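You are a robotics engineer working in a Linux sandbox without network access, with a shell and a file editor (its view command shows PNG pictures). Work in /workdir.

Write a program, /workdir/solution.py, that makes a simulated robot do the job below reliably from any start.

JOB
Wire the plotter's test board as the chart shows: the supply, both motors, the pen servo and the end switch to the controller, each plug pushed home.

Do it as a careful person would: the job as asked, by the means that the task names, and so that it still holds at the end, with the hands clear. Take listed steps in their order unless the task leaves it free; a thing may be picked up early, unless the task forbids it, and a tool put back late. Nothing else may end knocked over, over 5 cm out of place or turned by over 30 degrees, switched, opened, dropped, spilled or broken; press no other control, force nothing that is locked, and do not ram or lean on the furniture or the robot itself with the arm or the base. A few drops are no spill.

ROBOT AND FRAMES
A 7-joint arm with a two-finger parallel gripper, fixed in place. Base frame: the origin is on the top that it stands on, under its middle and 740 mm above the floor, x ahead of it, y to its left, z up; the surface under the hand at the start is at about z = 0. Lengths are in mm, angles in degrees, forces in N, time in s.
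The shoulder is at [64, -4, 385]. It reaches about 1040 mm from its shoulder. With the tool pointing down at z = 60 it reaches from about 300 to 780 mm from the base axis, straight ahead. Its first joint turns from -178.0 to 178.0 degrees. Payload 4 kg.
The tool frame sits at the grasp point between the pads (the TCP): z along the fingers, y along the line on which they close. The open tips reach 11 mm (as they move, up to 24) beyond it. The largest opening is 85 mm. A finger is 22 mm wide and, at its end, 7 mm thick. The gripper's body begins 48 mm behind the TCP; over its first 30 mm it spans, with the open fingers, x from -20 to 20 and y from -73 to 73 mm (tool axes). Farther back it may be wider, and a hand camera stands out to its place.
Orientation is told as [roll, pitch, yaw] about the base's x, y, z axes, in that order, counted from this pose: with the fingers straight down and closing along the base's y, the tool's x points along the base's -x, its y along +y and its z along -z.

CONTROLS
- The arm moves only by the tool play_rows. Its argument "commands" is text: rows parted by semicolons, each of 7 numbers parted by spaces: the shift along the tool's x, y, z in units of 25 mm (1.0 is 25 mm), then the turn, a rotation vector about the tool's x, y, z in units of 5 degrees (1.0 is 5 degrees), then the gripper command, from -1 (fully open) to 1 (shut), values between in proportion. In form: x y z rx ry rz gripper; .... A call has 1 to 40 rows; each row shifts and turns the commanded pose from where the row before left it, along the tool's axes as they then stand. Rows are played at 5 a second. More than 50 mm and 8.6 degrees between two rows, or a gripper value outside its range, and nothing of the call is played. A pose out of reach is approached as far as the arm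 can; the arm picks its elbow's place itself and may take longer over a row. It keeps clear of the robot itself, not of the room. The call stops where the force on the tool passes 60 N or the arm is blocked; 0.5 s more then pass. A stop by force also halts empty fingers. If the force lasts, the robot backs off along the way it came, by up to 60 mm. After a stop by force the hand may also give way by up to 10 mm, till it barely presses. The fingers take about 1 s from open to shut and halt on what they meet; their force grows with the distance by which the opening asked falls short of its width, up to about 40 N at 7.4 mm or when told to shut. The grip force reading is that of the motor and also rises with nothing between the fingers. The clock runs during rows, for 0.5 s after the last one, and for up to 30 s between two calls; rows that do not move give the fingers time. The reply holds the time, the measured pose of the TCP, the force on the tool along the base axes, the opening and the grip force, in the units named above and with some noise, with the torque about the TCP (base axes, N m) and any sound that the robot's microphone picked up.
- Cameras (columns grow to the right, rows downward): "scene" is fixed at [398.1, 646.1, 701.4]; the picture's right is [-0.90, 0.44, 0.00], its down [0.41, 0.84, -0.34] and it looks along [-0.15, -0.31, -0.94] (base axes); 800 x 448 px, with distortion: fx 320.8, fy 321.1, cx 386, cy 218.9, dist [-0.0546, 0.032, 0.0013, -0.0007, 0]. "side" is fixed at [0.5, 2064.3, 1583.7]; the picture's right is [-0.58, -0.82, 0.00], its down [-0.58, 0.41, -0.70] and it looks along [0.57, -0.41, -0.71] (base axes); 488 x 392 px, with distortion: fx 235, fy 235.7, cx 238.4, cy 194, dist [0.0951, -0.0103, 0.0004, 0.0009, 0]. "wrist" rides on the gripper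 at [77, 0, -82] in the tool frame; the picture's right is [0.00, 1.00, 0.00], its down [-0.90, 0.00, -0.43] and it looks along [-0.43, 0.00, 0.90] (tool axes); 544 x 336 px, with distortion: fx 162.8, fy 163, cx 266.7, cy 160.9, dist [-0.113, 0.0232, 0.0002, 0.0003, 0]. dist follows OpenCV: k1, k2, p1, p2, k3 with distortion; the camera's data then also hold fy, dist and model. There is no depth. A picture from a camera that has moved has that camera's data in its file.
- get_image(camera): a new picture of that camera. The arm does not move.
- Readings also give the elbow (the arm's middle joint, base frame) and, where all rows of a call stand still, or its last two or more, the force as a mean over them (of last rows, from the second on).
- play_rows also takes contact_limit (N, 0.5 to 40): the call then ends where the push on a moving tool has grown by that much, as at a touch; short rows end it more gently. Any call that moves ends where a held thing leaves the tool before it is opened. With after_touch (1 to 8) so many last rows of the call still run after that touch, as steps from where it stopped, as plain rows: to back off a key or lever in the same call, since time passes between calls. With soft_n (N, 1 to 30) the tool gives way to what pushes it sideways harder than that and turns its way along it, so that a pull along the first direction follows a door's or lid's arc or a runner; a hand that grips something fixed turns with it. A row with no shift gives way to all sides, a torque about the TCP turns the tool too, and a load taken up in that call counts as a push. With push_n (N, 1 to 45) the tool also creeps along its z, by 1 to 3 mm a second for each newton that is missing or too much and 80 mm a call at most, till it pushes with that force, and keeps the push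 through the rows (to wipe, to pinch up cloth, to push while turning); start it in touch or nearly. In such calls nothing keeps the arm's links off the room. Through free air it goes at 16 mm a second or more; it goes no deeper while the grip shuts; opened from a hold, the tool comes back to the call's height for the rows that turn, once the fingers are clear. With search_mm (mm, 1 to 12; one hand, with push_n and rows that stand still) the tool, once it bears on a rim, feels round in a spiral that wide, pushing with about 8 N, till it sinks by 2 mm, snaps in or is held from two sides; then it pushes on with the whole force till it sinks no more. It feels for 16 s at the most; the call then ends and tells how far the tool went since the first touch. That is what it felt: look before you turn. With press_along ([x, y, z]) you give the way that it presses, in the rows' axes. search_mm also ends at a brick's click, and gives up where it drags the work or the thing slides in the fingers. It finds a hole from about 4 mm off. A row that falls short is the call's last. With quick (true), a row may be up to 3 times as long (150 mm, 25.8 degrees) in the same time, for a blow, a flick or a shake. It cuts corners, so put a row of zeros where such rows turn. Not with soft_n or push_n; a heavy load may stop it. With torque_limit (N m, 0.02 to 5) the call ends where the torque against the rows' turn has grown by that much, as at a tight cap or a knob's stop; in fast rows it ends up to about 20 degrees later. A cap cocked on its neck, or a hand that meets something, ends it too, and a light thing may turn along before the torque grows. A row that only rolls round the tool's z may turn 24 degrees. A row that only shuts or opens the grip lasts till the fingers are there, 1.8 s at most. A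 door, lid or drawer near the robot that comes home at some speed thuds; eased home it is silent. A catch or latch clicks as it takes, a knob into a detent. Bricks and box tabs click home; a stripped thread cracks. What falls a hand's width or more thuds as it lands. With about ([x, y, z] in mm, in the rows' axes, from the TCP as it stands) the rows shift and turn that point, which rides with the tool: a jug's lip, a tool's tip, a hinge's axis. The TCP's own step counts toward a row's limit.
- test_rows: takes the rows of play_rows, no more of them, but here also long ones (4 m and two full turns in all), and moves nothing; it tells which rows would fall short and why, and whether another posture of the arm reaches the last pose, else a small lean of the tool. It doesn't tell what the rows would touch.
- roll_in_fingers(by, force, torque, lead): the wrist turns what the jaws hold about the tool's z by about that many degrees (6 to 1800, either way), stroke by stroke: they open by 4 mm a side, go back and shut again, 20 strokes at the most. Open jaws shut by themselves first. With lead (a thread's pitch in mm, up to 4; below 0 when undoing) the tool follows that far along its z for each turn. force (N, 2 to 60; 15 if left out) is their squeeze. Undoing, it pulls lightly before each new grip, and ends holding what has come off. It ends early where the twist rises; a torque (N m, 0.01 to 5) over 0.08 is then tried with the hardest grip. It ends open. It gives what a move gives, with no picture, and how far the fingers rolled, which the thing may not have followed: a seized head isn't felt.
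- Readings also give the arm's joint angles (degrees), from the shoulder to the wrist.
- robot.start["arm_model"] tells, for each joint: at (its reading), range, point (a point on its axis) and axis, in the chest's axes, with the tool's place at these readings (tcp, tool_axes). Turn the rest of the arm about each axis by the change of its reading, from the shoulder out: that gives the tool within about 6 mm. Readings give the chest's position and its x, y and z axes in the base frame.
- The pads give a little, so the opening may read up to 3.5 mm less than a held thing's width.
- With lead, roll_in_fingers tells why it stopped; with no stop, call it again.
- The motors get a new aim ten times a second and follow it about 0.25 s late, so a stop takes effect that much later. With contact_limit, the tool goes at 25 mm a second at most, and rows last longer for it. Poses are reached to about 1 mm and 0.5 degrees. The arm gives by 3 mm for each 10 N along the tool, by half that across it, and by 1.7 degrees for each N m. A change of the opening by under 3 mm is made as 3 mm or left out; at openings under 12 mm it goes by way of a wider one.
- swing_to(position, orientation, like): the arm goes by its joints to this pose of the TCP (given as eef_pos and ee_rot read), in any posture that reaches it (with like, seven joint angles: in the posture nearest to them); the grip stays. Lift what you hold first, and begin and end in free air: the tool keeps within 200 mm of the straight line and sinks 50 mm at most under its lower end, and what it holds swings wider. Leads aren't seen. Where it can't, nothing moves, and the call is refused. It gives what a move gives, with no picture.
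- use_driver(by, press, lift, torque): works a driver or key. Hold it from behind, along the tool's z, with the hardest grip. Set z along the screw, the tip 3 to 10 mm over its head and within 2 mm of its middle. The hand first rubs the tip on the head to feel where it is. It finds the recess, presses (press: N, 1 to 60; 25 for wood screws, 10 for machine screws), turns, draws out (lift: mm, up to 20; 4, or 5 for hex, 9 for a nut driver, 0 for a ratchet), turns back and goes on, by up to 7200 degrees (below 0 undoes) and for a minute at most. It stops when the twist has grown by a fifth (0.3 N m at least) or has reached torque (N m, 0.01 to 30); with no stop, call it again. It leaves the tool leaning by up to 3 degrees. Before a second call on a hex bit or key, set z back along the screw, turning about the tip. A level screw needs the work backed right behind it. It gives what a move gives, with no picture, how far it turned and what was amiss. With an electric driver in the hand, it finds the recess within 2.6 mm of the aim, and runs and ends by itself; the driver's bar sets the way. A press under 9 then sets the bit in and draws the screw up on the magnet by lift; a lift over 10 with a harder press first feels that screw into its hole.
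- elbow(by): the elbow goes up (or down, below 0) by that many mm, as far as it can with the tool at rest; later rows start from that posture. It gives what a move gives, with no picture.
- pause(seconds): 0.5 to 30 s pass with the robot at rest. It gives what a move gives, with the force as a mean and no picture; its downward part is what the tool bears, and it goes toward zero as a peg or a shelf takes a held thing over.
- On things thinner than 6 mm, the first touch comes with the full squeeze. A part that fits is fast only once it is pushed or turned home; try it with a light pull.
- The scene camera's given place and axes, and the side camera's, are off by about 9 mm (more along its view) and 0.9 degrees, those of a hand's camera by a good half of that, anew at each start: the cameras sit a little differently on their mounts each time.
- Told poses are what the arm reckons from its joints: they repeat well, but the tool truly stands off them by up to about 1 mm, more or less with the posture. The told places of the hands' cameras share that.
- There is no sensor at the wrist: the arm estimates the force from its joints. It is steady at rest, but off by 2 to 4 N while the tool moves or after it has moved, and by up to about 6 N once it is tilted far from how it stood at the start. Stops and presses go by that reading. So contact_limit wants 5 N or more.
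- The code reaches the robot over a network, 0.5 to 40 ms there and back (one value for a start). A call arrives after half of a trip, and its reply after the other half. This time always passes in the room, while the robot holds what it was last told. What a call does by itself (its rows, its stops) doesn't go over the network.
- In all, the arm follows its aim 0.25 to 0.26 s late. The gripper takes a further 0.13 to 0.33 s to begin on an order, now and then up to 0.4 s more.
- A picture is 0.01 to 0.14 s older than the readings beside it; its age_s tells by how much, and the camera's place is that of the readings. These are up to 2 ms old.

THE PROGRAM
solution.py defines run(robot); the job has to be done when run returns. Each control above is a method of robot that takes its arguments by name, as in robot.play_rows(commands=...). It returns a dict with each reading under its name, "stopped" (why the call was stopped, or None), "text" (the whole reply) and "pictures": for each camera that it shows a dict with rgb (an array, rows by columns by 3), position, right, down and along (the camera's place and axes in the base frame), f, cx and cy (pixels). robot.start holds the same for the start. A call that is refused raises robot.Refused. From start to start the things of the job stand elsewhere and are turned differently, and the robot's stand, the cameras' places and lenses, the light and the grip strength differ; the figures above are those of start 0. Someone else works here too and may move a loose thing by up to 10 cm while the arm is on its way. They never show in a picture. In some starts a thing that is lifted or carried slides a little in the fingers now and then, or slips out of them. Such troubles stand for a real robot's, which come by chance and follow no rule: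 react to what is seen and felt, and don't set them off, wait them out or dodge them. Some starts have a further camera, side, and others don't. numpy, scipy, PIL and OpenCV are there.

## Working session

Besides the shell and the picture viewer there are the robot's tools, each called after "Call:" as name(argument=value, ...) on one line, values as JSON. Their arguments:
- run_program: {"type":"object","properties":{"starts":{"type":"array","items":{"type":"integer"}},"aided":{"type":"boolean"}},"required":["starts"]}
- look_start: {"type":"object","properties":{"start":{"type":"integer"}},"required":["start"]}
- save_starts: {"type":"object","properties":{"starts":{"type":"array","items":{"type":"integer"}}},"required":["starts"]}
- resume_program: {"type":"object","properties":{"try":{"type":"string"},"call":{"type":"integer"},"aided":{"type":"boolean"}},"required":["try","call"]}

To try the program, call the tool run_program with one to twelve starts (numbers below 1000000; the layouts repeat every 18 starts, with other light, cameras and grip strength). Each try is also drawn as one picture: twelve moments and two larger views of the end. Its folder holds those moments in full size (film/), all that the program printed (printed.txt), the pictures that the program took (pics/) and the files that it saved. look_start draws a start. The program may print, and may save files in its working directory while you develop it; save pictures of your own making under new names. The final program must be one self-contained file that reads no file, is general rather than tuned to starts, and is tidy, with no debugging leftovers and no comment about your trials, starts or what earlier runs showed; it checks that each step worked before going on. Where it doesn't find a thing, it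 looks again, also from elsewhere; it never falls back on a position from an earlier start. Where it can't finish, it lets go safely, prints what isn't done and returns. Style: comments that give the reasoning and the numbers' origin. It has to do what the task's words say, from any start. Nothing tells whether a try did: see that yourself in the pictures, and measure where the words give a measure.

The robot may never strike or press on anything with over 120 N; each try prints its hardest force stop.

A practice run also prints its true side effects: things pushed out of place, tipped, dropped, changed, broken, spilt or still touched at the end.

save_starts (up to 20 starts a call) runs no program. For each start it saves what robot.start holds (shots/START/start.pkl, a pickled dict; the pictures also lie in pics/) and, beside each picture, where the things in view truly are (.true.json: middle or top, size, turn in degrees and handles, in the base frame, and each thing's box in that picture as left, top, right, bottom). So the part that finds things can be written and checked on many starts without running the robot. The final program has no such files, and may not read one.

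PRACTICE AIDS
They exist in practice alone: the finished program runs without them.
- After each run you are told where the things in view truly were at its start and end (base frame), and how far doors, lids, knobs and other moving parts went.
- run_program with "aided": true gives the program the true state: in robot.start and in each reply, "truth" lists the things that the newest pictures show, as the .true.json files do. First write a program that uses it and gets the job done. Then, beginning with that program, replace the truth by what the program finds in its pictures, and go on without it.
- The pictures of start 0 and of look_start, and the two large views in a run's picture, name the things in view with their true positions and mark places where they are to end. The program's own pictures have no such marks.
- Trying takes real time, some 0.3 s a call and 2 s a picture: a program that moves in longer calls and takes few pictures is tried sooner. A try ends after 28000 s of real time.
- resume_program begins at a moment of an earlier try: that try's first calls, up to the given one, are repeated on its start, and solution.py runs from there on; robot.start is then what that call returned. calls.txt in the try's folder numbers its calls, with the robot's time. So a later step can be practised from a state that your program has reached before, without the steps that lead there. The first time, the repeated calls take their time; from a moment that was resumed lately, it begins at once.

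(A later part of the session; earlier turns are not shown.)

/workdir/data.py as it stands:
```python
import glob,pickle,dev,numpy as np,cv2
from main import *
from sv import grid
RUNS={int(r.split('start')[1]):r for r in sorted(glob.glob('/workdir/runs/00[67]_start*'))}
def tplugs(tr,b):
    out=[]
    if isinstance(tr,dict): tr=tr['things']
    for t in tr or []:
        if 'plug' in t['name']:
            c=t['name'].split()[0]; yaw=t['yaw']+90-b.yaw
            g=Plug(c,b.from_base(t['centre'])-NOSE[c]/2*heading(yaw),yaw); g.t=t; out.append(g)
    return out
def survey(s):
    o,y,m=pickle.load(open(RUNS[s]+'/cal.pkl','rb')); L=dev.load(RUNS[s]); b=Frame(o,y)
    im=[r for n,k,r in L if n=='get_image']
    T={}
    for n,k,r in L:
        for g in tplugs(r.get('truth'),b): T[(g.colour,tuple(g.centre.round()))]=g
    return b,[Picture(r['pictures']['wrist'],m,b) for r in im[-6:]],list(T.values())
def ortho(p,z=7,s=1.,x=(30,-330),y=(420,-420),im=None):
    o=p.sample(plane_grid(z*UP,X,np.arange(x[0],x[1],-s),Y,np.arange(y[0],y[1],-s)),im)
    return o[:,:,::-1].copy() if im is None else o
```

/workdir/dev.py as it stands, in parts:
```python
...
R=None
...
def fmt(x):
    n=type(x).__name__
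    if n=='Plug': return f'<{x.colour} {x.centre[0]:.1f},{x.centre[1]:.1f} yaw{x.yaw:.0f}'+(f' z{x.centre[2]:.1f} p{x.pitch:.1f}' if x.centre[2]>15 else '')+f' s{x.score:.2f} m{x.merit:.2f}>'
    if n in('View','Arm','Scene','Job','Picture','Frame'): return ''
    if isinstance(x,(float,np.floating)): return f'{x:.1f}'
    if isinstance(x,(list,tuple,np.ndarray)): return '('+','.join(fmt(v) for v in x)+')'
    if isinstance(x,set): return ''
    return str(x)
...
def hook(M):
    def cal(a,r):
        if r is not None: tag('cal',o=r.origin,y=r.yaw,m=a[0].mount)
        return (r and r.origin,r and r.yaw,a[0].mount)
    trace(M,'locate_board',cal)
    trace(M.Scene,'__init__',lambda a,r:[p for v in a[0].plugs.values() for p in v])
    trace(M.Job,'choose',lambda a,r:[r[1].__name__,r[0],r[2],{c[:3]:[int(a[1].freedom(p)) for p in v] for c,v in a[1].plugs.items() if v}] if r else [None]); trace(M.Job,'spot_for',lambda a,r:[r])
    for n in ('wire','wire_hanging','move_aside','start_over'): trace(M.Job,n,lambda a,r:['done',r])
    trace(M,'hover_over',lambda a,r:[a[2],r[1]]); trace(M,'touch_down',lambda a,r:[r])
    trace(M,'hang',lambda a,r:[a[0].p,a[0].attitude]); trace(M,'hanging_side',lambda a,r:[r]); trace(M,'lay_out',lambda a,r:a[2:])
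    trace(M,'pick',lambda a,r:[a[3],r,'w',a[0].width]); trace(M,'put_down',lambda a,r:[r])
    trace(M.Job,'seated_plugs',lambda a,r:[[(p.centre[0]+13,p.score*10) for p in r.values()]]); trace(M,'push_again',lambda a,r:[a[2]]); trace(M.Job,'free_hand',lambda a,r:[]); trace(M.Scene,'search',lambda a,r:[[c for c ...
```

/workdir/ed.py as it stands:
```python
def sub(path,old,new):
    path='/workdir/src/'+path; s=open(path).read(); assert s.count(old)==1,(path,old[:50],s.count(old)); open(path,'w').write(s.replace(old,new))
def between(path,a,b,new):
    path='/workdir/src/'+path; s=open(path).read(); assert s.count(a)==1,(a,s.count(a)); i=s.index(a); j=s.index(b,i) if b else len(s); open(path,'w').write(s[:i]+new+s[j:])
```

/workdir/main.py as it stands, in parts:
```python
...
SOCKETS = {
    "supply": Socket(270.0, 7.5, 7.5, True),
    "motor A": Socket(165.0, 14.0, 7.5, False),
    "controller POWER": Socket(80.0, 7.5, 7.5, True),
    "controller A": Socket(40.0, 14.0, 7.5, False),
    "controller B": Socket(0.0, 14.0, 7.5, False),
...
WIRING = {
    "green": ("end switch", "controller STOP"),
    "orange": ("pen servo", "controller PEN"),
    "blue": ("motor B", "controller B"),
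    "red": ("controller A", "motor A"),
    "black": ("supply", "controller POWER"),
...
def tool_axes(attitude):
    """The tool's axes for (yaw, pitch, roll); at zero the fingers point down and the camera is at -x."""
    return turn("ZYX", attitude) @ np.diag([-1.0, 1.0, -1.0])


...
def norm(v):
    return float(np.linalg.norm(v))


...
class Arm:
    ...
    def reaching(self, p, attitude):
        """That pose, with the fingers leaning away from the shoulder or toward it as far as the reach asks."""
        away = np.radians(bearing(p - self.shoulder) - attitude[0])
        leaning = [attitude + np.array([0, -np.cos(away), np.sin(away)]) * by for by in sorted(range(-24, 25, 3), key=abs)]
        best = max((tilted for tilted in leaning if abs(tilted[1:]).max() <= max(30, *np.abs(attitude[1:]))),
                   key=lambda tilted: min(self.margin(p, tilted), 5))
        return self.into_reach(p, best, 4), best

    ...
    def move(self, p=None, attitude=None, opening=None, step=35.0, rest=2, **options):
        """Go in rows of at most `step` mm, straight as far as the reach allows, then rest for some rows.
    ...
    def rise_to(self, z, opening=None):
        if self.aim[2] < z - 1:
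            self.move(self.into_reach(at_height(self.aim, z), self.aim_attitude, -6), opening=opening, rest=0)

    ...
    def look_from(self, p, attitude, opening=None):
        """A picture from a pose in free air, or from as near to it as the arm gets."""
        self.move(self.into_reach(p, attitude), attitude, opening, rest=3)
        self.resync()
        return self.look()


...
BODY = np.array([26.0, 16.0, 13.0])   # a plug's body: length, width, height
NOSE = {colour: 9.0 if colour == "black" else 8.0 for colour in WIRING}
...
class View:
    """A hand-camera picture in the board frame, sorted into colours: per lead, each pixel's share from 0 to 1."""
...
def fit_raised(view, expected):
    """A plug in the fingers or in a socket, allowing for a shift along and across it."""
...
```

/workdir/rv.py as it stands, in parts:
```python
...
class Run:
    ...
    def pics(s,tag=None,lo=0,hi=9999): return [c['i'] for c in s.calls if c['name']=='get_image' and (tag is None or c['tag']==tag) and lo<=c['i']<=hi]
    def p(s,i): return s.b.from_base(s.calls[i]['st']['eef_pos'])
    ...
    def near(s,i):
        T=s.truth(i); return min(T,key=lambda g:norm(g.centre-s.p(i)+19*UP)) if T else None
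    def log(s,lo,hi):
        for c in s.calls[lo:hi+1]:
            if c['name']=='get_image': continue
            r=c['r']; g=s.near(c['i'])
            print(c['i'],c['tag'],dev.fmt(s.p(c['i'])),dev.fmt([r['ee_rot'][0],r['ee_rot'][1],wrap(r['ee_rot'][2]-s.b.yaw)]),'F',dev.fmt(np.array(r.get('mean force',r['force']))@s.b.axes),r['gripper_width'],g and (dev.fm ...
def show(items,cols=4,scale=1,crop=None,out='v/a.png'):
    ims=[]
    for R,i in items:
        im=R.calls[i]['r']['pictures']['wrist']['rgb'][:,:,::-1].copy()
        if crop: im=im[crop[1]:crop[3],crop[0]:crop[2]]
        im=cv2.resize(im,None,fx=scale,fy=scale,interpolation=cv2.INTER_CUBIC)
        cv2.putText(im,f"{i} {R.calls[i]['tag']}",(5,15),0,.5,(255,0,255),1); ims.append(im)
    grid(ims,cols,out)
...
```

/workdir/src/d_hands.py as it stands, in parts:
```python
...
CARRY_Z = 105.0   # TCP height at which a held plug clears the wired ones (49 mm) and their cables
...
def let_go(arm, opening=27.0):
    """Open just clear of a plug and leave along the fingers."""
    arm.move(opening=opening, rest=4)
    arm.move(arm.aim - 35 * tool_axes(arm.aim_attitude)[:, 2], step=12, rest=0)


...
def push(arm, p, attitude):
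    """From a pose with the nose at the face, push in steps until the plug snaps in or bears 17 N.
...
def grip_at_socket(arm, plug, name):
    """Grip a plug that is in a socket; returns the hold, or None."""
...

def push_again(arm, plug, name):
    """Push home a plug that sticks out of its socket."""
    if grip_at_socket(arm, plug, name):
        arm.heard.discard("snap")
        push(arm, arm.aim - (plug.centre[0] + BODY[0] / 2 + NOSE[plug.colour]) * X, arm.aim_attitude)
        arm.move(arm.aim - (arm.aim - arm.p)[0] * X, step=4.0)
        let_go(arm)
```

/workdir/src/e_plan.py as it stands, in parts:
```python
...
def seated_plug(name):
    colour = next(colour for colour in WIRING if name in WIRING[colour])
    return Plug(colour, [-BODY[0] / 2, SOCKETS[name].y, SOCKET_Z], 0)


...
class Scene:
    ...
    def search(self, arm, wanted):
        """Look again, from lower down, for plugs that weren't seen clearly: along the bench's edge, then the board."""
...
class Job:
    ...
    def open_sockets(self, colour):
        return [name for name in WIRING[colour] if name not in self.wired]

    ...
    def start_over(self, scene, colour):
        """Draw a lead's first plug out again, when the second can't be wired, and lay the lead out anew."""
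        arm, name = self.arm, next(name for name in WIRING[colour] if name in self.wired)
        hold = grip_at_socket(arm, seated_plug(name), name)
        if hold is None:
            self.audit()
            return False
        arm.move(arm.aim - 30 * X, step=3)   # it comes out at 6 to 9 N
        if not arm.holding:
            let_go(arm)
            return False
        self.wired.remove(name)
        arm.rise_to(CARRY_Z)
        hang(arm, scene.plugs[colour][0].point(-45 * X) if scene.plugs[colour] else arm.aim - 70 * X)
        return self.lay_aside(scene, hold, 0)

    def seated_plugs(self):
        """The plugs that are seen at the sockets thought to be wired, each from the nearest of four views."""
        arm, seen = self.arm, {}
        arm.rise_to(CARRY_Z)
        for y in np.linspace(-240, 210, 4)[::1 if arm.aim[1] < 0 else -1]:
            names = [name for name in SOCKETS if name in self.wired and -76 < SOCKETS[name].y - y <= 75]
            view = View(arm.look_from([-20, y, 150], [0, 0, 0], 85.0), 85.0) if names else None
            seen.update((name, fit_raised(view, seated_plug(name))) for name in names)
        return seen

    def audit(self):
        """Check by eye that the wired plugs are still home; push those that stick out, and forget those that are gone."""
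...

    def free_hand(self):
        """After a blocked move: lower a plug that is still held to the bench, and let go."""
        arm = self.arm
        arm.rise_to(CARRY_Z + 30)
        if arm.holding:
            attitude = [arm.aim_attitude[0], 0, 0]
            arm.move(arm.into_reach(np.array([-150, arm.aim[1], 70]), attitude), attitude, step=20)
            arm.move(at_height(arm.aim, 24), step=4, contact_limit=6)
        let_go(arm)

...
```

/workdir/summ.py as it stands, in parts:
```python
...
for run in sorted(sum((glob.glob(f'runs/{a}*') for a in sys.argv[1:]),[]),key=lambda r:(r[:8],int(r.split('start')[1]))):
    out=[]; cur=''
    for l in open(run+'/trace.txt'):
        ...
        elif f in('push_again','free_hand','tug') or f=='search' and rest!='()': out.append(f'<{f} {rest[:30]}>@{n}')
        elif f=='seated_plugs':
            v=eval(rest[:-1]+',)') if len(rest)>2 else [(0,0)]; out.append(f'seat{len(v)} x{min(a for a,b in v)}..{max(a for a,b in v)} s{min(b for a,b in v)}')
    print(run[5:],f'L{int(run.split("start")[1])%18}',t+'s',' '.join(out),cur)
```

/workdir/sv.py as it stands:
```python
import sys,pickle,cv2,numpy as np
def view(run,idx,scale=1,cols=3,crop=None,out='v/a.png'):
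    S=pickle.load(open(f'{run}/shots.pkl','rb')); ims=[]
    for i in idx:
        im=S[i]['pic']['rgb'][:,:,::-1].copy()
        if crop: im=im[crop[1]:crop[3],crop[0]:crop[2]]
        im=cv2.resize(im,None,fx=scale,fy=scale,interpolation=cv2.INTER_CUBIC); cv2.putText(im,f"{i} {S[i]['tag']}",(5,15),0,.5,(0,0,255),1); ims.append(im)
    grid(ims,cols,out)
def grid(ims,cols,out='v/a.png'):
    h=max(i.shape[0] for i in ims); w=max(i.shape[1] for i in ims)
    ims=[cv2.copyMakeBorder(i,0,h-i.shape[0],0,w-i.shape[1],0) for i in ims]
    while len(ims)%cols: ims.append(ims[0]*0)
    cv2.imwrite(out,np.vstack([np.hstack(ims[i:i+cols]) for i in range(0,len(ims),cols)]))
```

View /workdir/v/a.png

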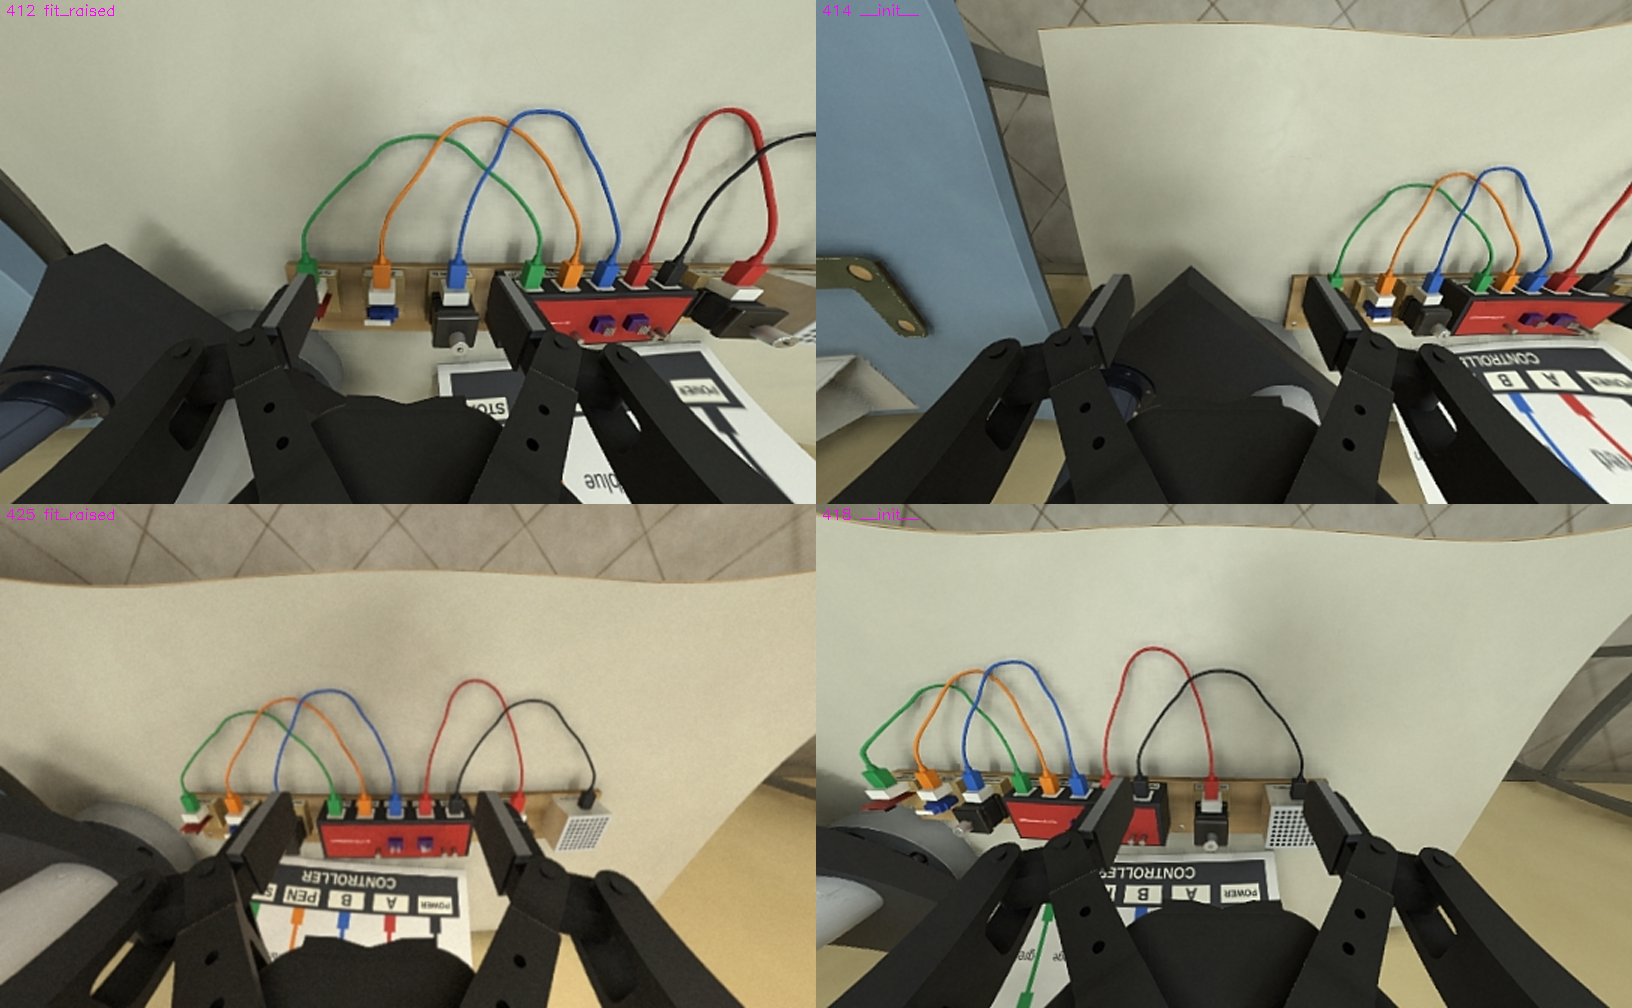

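```bash
cd /workdir && p(){ awk -v a=$2 -v b=$3 '{n=substr($1,2)+0} n>=a&&n<=b' runs/$1/trace.txt | cut -c1-190; }; p 017_start10 292 345; echo; p 017_start13 296 312; echo; p 017_start6 365 425; python3 -c "
from rv import *
a=Run('017_start10'); b=Run('017_start13')
show([(a,a.pics(None,293,312)[0]),(a,a.pics(None,293,312)[-1]),(b,b.pics(None,297,315)[0]),(b,b.pics(None,297,315)[-1])],cols=4,scale=2.2,crop=(180,80,360,260))
a.log(298,312)"
```

```text
[292 513s] search ()
[292 513s] __init__ <red -100.7,261.7 yaw36 s0.78 m0.93> <red -66.8,212.3 yaw36 s0.75 m0.92> <black -106.0,-438.6 yaw2 s0.90 m0.95> <black -100.7,-496.8 yaw6 s0.87 m0.93>
[292 513s] choose wire red (<red -66.8,212.3 yaw36 s0.75 m0.92>,controller A) {'red': [340, 340], 'bla': [340, 340]}
[294 519s] hover_over (0,0,0) <red -66.5,212.9 yaw34 s0.88 m1.02>
[298 525s] touch_down 0.1
[302 530s] pick (28.0,0.0) (red,(0,0,0),(-2.2,0.0,18.5)) w 16.0
[305 534s] fit_raised <red -40.3,40.0 yaw0 z41.6 p-0.1 s0.79 m0.69> shift (-4.6,0.3,-0.0)
[305 534s] insert controller A False
[306 535s] spot_for <red -112.0,40.0 yaw0 s0.00 m0.00>
[310 541s] touch_down 16.8
[312 544s] put_down True
[312 544s] wire done False
[319 553s] search ()
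[319 553s] __init__ <red -103.7,244.6 yaw40 s0.80 m0.94> <red -108.5,34.4 yaw-33 s0.71 m0.87> <black -100.7,-497.1 yaw6 s0.87 m0.94> <black -106.0,-439.7 yaw0 s0.89 m0.93>
[319 553s] choose wire red (<red -108.5,34.4 yaw-33 s0.71 m0.87>,controller A) {'red': [340, 340], 'bla': [340, 340]}
[321 559s] hover_over (0,0,0) <red -106.6,35.1 yaw-32 s0.90 m1.02>
[325 565s] touch_down -0.1
[329 570s] pick (23.0,0.0) (red,(0,0,0),(-2.1,0.0,18.4)) w 16.0
[332 573s] fit_raised <red -33.9,41.1 yaw0 z42.9 p0.0 s0.97 m0.78> shift (1.0,1.2,0.0)
[338 582s] push 13.0 x (1.4,-0.8,0.6) F (-15.5,-1.1,-1.4)

[296 520s] search ()
[296 520s] __init__ <red -113.5,267.1 yaw2 s0.74 m0.90> <red -111.2,207.5 yaw3 s0.74 m0.88> <black -103.0,-460.6 yaw-3 s0.88 m0.94> <black -100.5,-506.6 yaw9 s0.91 m0.93>
[296 520s] choose wire red (<red -111.2,207.5 yaw3 s0.74 m0.88>,controller A) {'red': [340, 340], 'bla': [340, 340]}
[298 527s] hover_over (0,0,0) <red -110.5,208.0 yaw2 s0.87 m1.02>
[302 533s] touch_down -0.6
[306 538s] pick (28.0,0.0) (red,(0,0,0),(-2.1,-0.0,19.0)) w 16.1
[309 542s] fit_raised <red -41.3,40.0 yaw-0 z42.3 p0.4 s0.69 m0.63> shift (-7.6,1.0,0.1)
[309 542s] insert controller A False
[310 543s] spot_for <red -112.0,40.0 yaw0 s0.00 m0.00>

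[365 618s] search ()
[365 618s] __init__ <black -100.3,-502.6 yaw8 s0.89 m0.98> <black -106.0,-446.0 yaw0 s0.89 m0.98>
[365 618s] choose wire_hanging black (<black -106.0,-446.0 yaw0 s0.89 m0.98>,supply) {'bla': [340, 340]}
[367 621s] hover_over (0,4,0) <black -104.7,-445.8 yaw0 s0.96 m0.98>
[371 628s] touch_down 1.1
[375 633s] pick (28.0,0.0) (black,(0,4,0),(-3.3,0.0,18.7)) w 16.1
[377 647s] hang (-146.2,-509.2,419.3) (0.6,3.8,0.2)
[384 668s] lay_out 1 (-90.0,100.0,0.0) (-50.0,270.0,0.0) 125
[387 670s] fit_raised <black -39.3,270.8 yaw0 z42.6 p-0.3 s0.96 m0.68> shift (-0.8,1.0,-0.0)
[394 680s] push 16.0 x (0.1,-2.4,0.4) F (-18.3,6.1,-0.7)
[402 690s] rock 1.3
[409 700s] push 16.0 x (0.1,-3.2,1.0) F (-18.7,5.2,-2.0)
[417 710s] push 16.0 x (1.6,-0.3,-0.2) F (-19.1,10.4,-5.6)
[419 713s]    ! play_rows snap None
[419 713s] rock -5.0
[420 714s] insert supply True
[422 717s] wire_hanging done True
298 touch_down (-67.9,211.9,25.1) (0.0,0.2,34.5) F (0.1,2.0,0.9) 28.0 ('(-64.1,213.9,7.1)', 90, [0.0, 13.0], 35)  
299 touch_down (-68.3,211.4,24.9) (0.0,-0.3,34.5) F (1.0,1.4,0.6) 28.0 ('(-64.1,213.9,7.1)', 90, [0.0, 13.0], 35)  
300 touch_down (-68.3,211.5,24.9) (0.1,-0.3,34.5) F (1.0,1.3,0.6) 16.0 ('(-64.2,215.0,7.1)', 90, [0.0, 13.0], 34)  
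301 touch_down (-68.4,211.1,49.4) (0.0,-0.3,34.6) F (0.2,1.5,0.0) 16.0 ('(-64.2,214.0,31.1)', 90, [25.0, 38.0], 34)  
302 touch_down (-67.8,211.1,104.7) (0.0,-0.3,34.5) F (0.6,-0.5,-0.1) 16.0 ('(-63.2,214.0,80.1)', 119, [66.0, 94.0], 34)  
303 insert (-45.8,39.3,104.0) (0.6,0.0,-0.0) F (1.3,0.4,0.0) 16.0 ('(-41.4,40.3,79.1)', 119, [65.0, 93.0], 0)  
304 insert (-37.6,39.7,59.9) (0.5,-0.1,0.1) F (0.6,-0.7,1.6) 16.0 ('(-33.4,40.3,35.1)', 119, [21.0, 49.0], 0)  
306 fit_raised (-38.0,38.9,105.2) (0.5,-0.1,0.1) F (1.3,1.6,0.2) 16.0 ('(-33.4,39.3,80.1)', 119, [66.0, 94.0], 0)  
307 put_down (-114.3,39.5,104.5) (-0.2,0.1,-0.0) F (0.4,0.2,1.1) 16.0 ('(-110.4,40.1,80.1)', 119, [65.0, 94.0], 0)  
308 touch_down (-114.5,39.7,39.6) (-0.2,0.1,-0.0) F (1.6,0.2,2.8) 16.0 ('(-110.4,40.1,15.1)', 119, [0.0, 29.0], 0)  
309 touch_down (-114.6,40.0,40.0) (-0.2,0.1,-0.0) F (1.2,-1.1,2.3) 16.0 ('(-110.4,41.1,15.1)', 119, [1.0, 29.0], 0)  stopped in row 3: the force on
310 touch_down (-114.6,39.8,41.7) (-0.2,0.1,-0.0) F (0.7,-1.1,-0.2) 16.0 ('(-110.4,40.1,17.1)', 119, [3.0, 31.0], 0)  
311 touch_down (-114.6,39.8,41.7) (-0.2,0.1,-0.0) F (0.5,-0.9,-1.1) 27.2 ('(-105.8,35.2,7.1)', 93, [0.0, 15.0], -31)  
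312 touch_down (-114.3,40.3,77.1) (-0.2,0.1,-0.0) F (1.7,-0.4,-0.3) 27.2 ('(-105.8,35.2,7.1)', 93, [0.0, 15.0], -31)  
```

View /workdir/v/a.png

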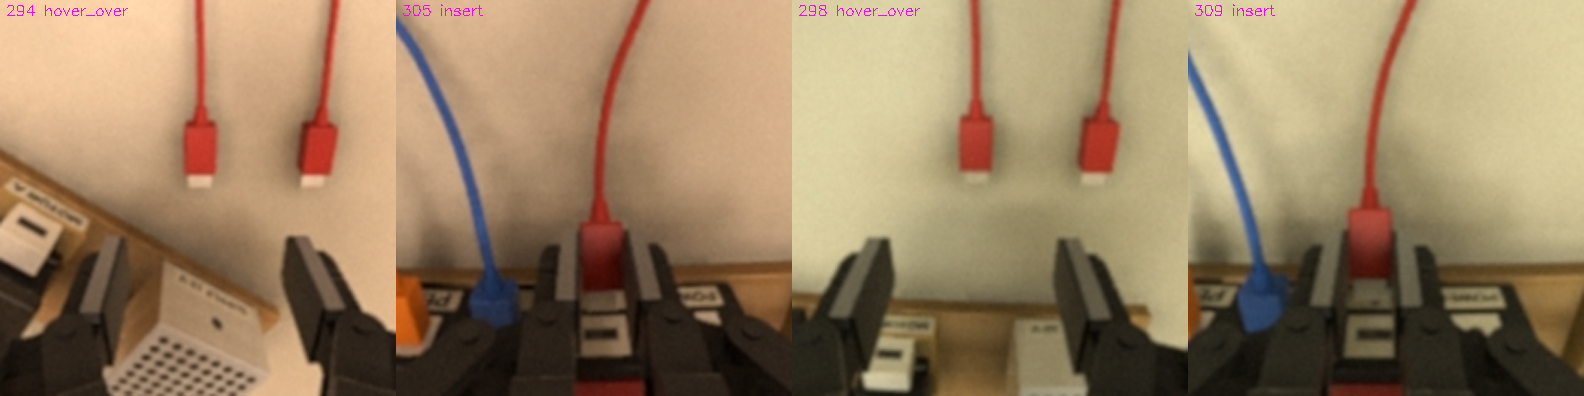

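```bash
cd /workdir && cat > e1.py <<'E'
from ed import *
between('e_plan.py','    def seated_plugs(','    def free_hand(','''    def audit(self, names):
        """Check by eye which of these sockets hold their plugs, and push home any that sticks out."""
        arm, view = self.arm, None
        arm.heard.discard("pop")
        arm.rise_to(CARRY_Z)
        for name in sorted(names, key=lambda name: SOCKETS[name].y, reverse=bool(arm.aim[1] > 0)):
            plug = view and fit_raised(view, seated_plug(name))
            # A view from aside may have a finger in it, so only one from over the socket can tell against a plug.
            if not plug or abs(SOCKETS[name].y - arm.p[1]) > 100 or plug.score < 0.7 or abs(protrusion(plug)) > 2:
                view = View(arm.look_from(*arm.reaching(np.array([-20, SOCKETS[name].y, 140.0]), [0, 0, 0]), 85.0), 85.0)
                plug = fit_raised(view, seated_plug(name))
            if plug.score < 0.35:   # seated plugs score over 0.7, empty sockets under 0.1
                self.wired.discard(name)
            elif protrusion(plug) < 3 or push_again(arm, plug, name):
                self.wired.add(name)

''')
sub('e_plan.py','''        arm, name = self.arm, next(name for name in WIRING[colour] if name in self.wired)
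        hold = grip_at_socket(arm, seated_plug(name), name)
        if hold is None:
            self.audit()
            return False
''','''        self.audit(WIRING[colour])
        if len(self.open_sockets(colour)) != 1:
            return True
        arm, name = self.arm, next(name for name in WIRING[colour] if name in self.wired)
        hold = grip_at_socket(arm, seated_plug(name), name)
        if hold is None:
            return False
''')
sub('e_plan.py','''                self.audit()
''','''                self.audit(self.wired)
''')
sub('e_plan.py','''        self.wired.remove(name)
        arm.rise_to''','''        self.wired.remove(name)
        arm.heard.discard("pop")
        arm.rise_to''')
between('d_hands.py','def push_again(',None,'''def protrusion(plug):
    """How far a plug in a socket is from home, where its body meets the face."""
    return -BODY[0] / 2 - plug.centre[0]


def push_again(arm, plug, name):
    """Push home a plug that sticks out of its socket; True if it snapped in."""
    arm.heard.discard("snap")
    if grip_at_socket(arm, plug, name):
        push(arm, arm.aim + (protrusion(plug) - NOSE[plug.colour]) * X, arm.aim_attitude)
        arm.move(arm.aim - (arm.aim - arm.p)[0] * X, step=4.0)
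        let_go(arm)
    arm.rise_to(CARRY_Z)
    return "snap" in arm.heard
''')
E
python3 e1.py && python3 build.py && sed -i "s/trace(M.Job,'seated_plugs',lambda a,r:\[\[(p.centre\[0\]+13,p.score\*10) for p in r.values()\]\])/trace(M.Job,'audit',lambda a,r:[len(a[0].wired)],pre=True)/" dev.py && python3 - <<'E'
s=open('/workdir/summ.py').read()
i=s.index("        elif f=='seated_plugs'"); j=s.index("    print(run")
s=s[:i]+'''        elif f=='audit...': v=[]
        elif f=='fit_raised' and v is not None: v.append((float(rest.split('shift (')[1].split(',')[0]),float(re.search(r' s([-\\d.]+)',rest).group(1))))
        elif f=='audit': out.append(f'seat{rest} x{min(a for a,b in v)}..{max(a for a,b in v)} s{min(b for a,b in v)}'); v=None
'''+s[j:]
s=s.replace("out=[]; cur=''","out=[]; cur=''; v=None")
open('/workdir/summ.py','w').write(s)
E
cat > slips.py <<'E'
"where a held plug moved against the hand, by the truth"
from rv import *
import glob
for r in sorted(sum((glob.glob(f'runs/{a}*') for a in sys.argv[1:]),[]),key=lambda r:(r[:8],int(r.split('start')[1]))):
    try: R=Run(r)
    except StopIteration: continue
    prev=None; n=0; out=[]
    for c in R.calls:
        q=c['r']
        if c['name']!='play_rows': continue
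        shut=c['k']['commands'].split()[-1].startswith('1.0')
        if not shut: prev=None; continue
        g=R.near(c['i'])
        if g is None: continue
        roll,pitch,yaw=q['ee_rot']; ax=tool_axes([yaw-R.b.yaw,pitch,roll]); off=(g.centre-R.p(c['i']))@ax
        if prev is None: n+=1; t0=q['time']
        elif prev[1]>9 and (norm(off-prev[0])>4.5 or q['gripper_width']<9): out.append(f"pick{n}@{c['i']} {c['tag']} t{q['time']:.0f}(+{q['time']-t0:.0f}) z{prev[2]:.0f}>{R.p(c['i'])[2]:.0f} {g.colour} d{dev.fmt((off-prev[0]).round())} tilt{prev[3]}>{g.t['tilt']} w{q['gripper_width']}")
        prev=(off,q['gripper_width'],R.p(c['i'])[2],g.t['tilt'])
    if out: print(r[5:],' | '.join(out[:4]))
E
python3 slips.py 012 013 015 016 017
```

```text
013_start5 pick19@518 touch_down t781(+14) z39>25 black d(-3.0,5.0,0.0) tilt90>90 w12.7 | pick21@572 insert t856(+3) z105>104 black d(3.0,4.0,-1.0) tilt90>90 w13.2 | pick22@607 spot_for t903(+8) z104>105 black d(-3.0,-3.0,1.0) tilt90>90 w12.7 | pick24@665 insert t985(+3) z104>105 black d(9.0,-2.0,0.0) tilt90>90 w12.7
013_start8 pick20@515 insert t750(+7) z105>62 black d(1.0,-0.0,-9.0) tilt90>122 w16.3
013_start18 pick20@589 insert t889(+4) z106>105 blue d(-5.0,-4.0,-2.0) tilt86>84 w12.8 | pick22@684 touch_down t1026(+16) z25>27 blue d(-5.0,-3.0,-1.0) tilt90>87 w13.1 | pick28@972 spot_for t1449(+7) z61>105 orange d(-3.0,-4.0,-2.0) tilt90>95 w12.8
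013_start33 pick27@684 insert t1037(+4) z105>105 black d(-4.0,4.0,-0.0) tilt90>90 w13.2 | pick27@688 spot_for t1042(+9) z105>104 black d(0.0,-8.0,-0.0) tilt90>90 w13.2
015_start83 pick2@83 touch_down t121(+30) z92>48 blue d(0.0,-1.0,-5.0) tilt90>109 w15.9 | pick2@84 touch_down t123(+32) z48>33 blue d(4.0,1.0,-6.0) tilt109>131 w15.9
016_start13 pick1@31 hang t50(+5) z105>250 black d(-1.0,1.0,7.0) tilt90>135 w16.1
017_start1 pick24@908 hang t1535(+6) z105>189 green d(-8.0,3.0,164.0) tilt86>75 w0.0
017_start9 pick2@62 touch_down t115(+2) z50>105 black d(1.0,-0.0,5.0) tilt90>115 w15.9
017_start10 pick9@302 touch_down t530(+2) z49>105 red d(-0.0,-0.0,6.0) tilt90>119 w16.0
017_start13 pick9@306 touch_down t538(+2) z51>106 red d(-0.0,-1.0,11.0) tilt90>125 w16.1
```

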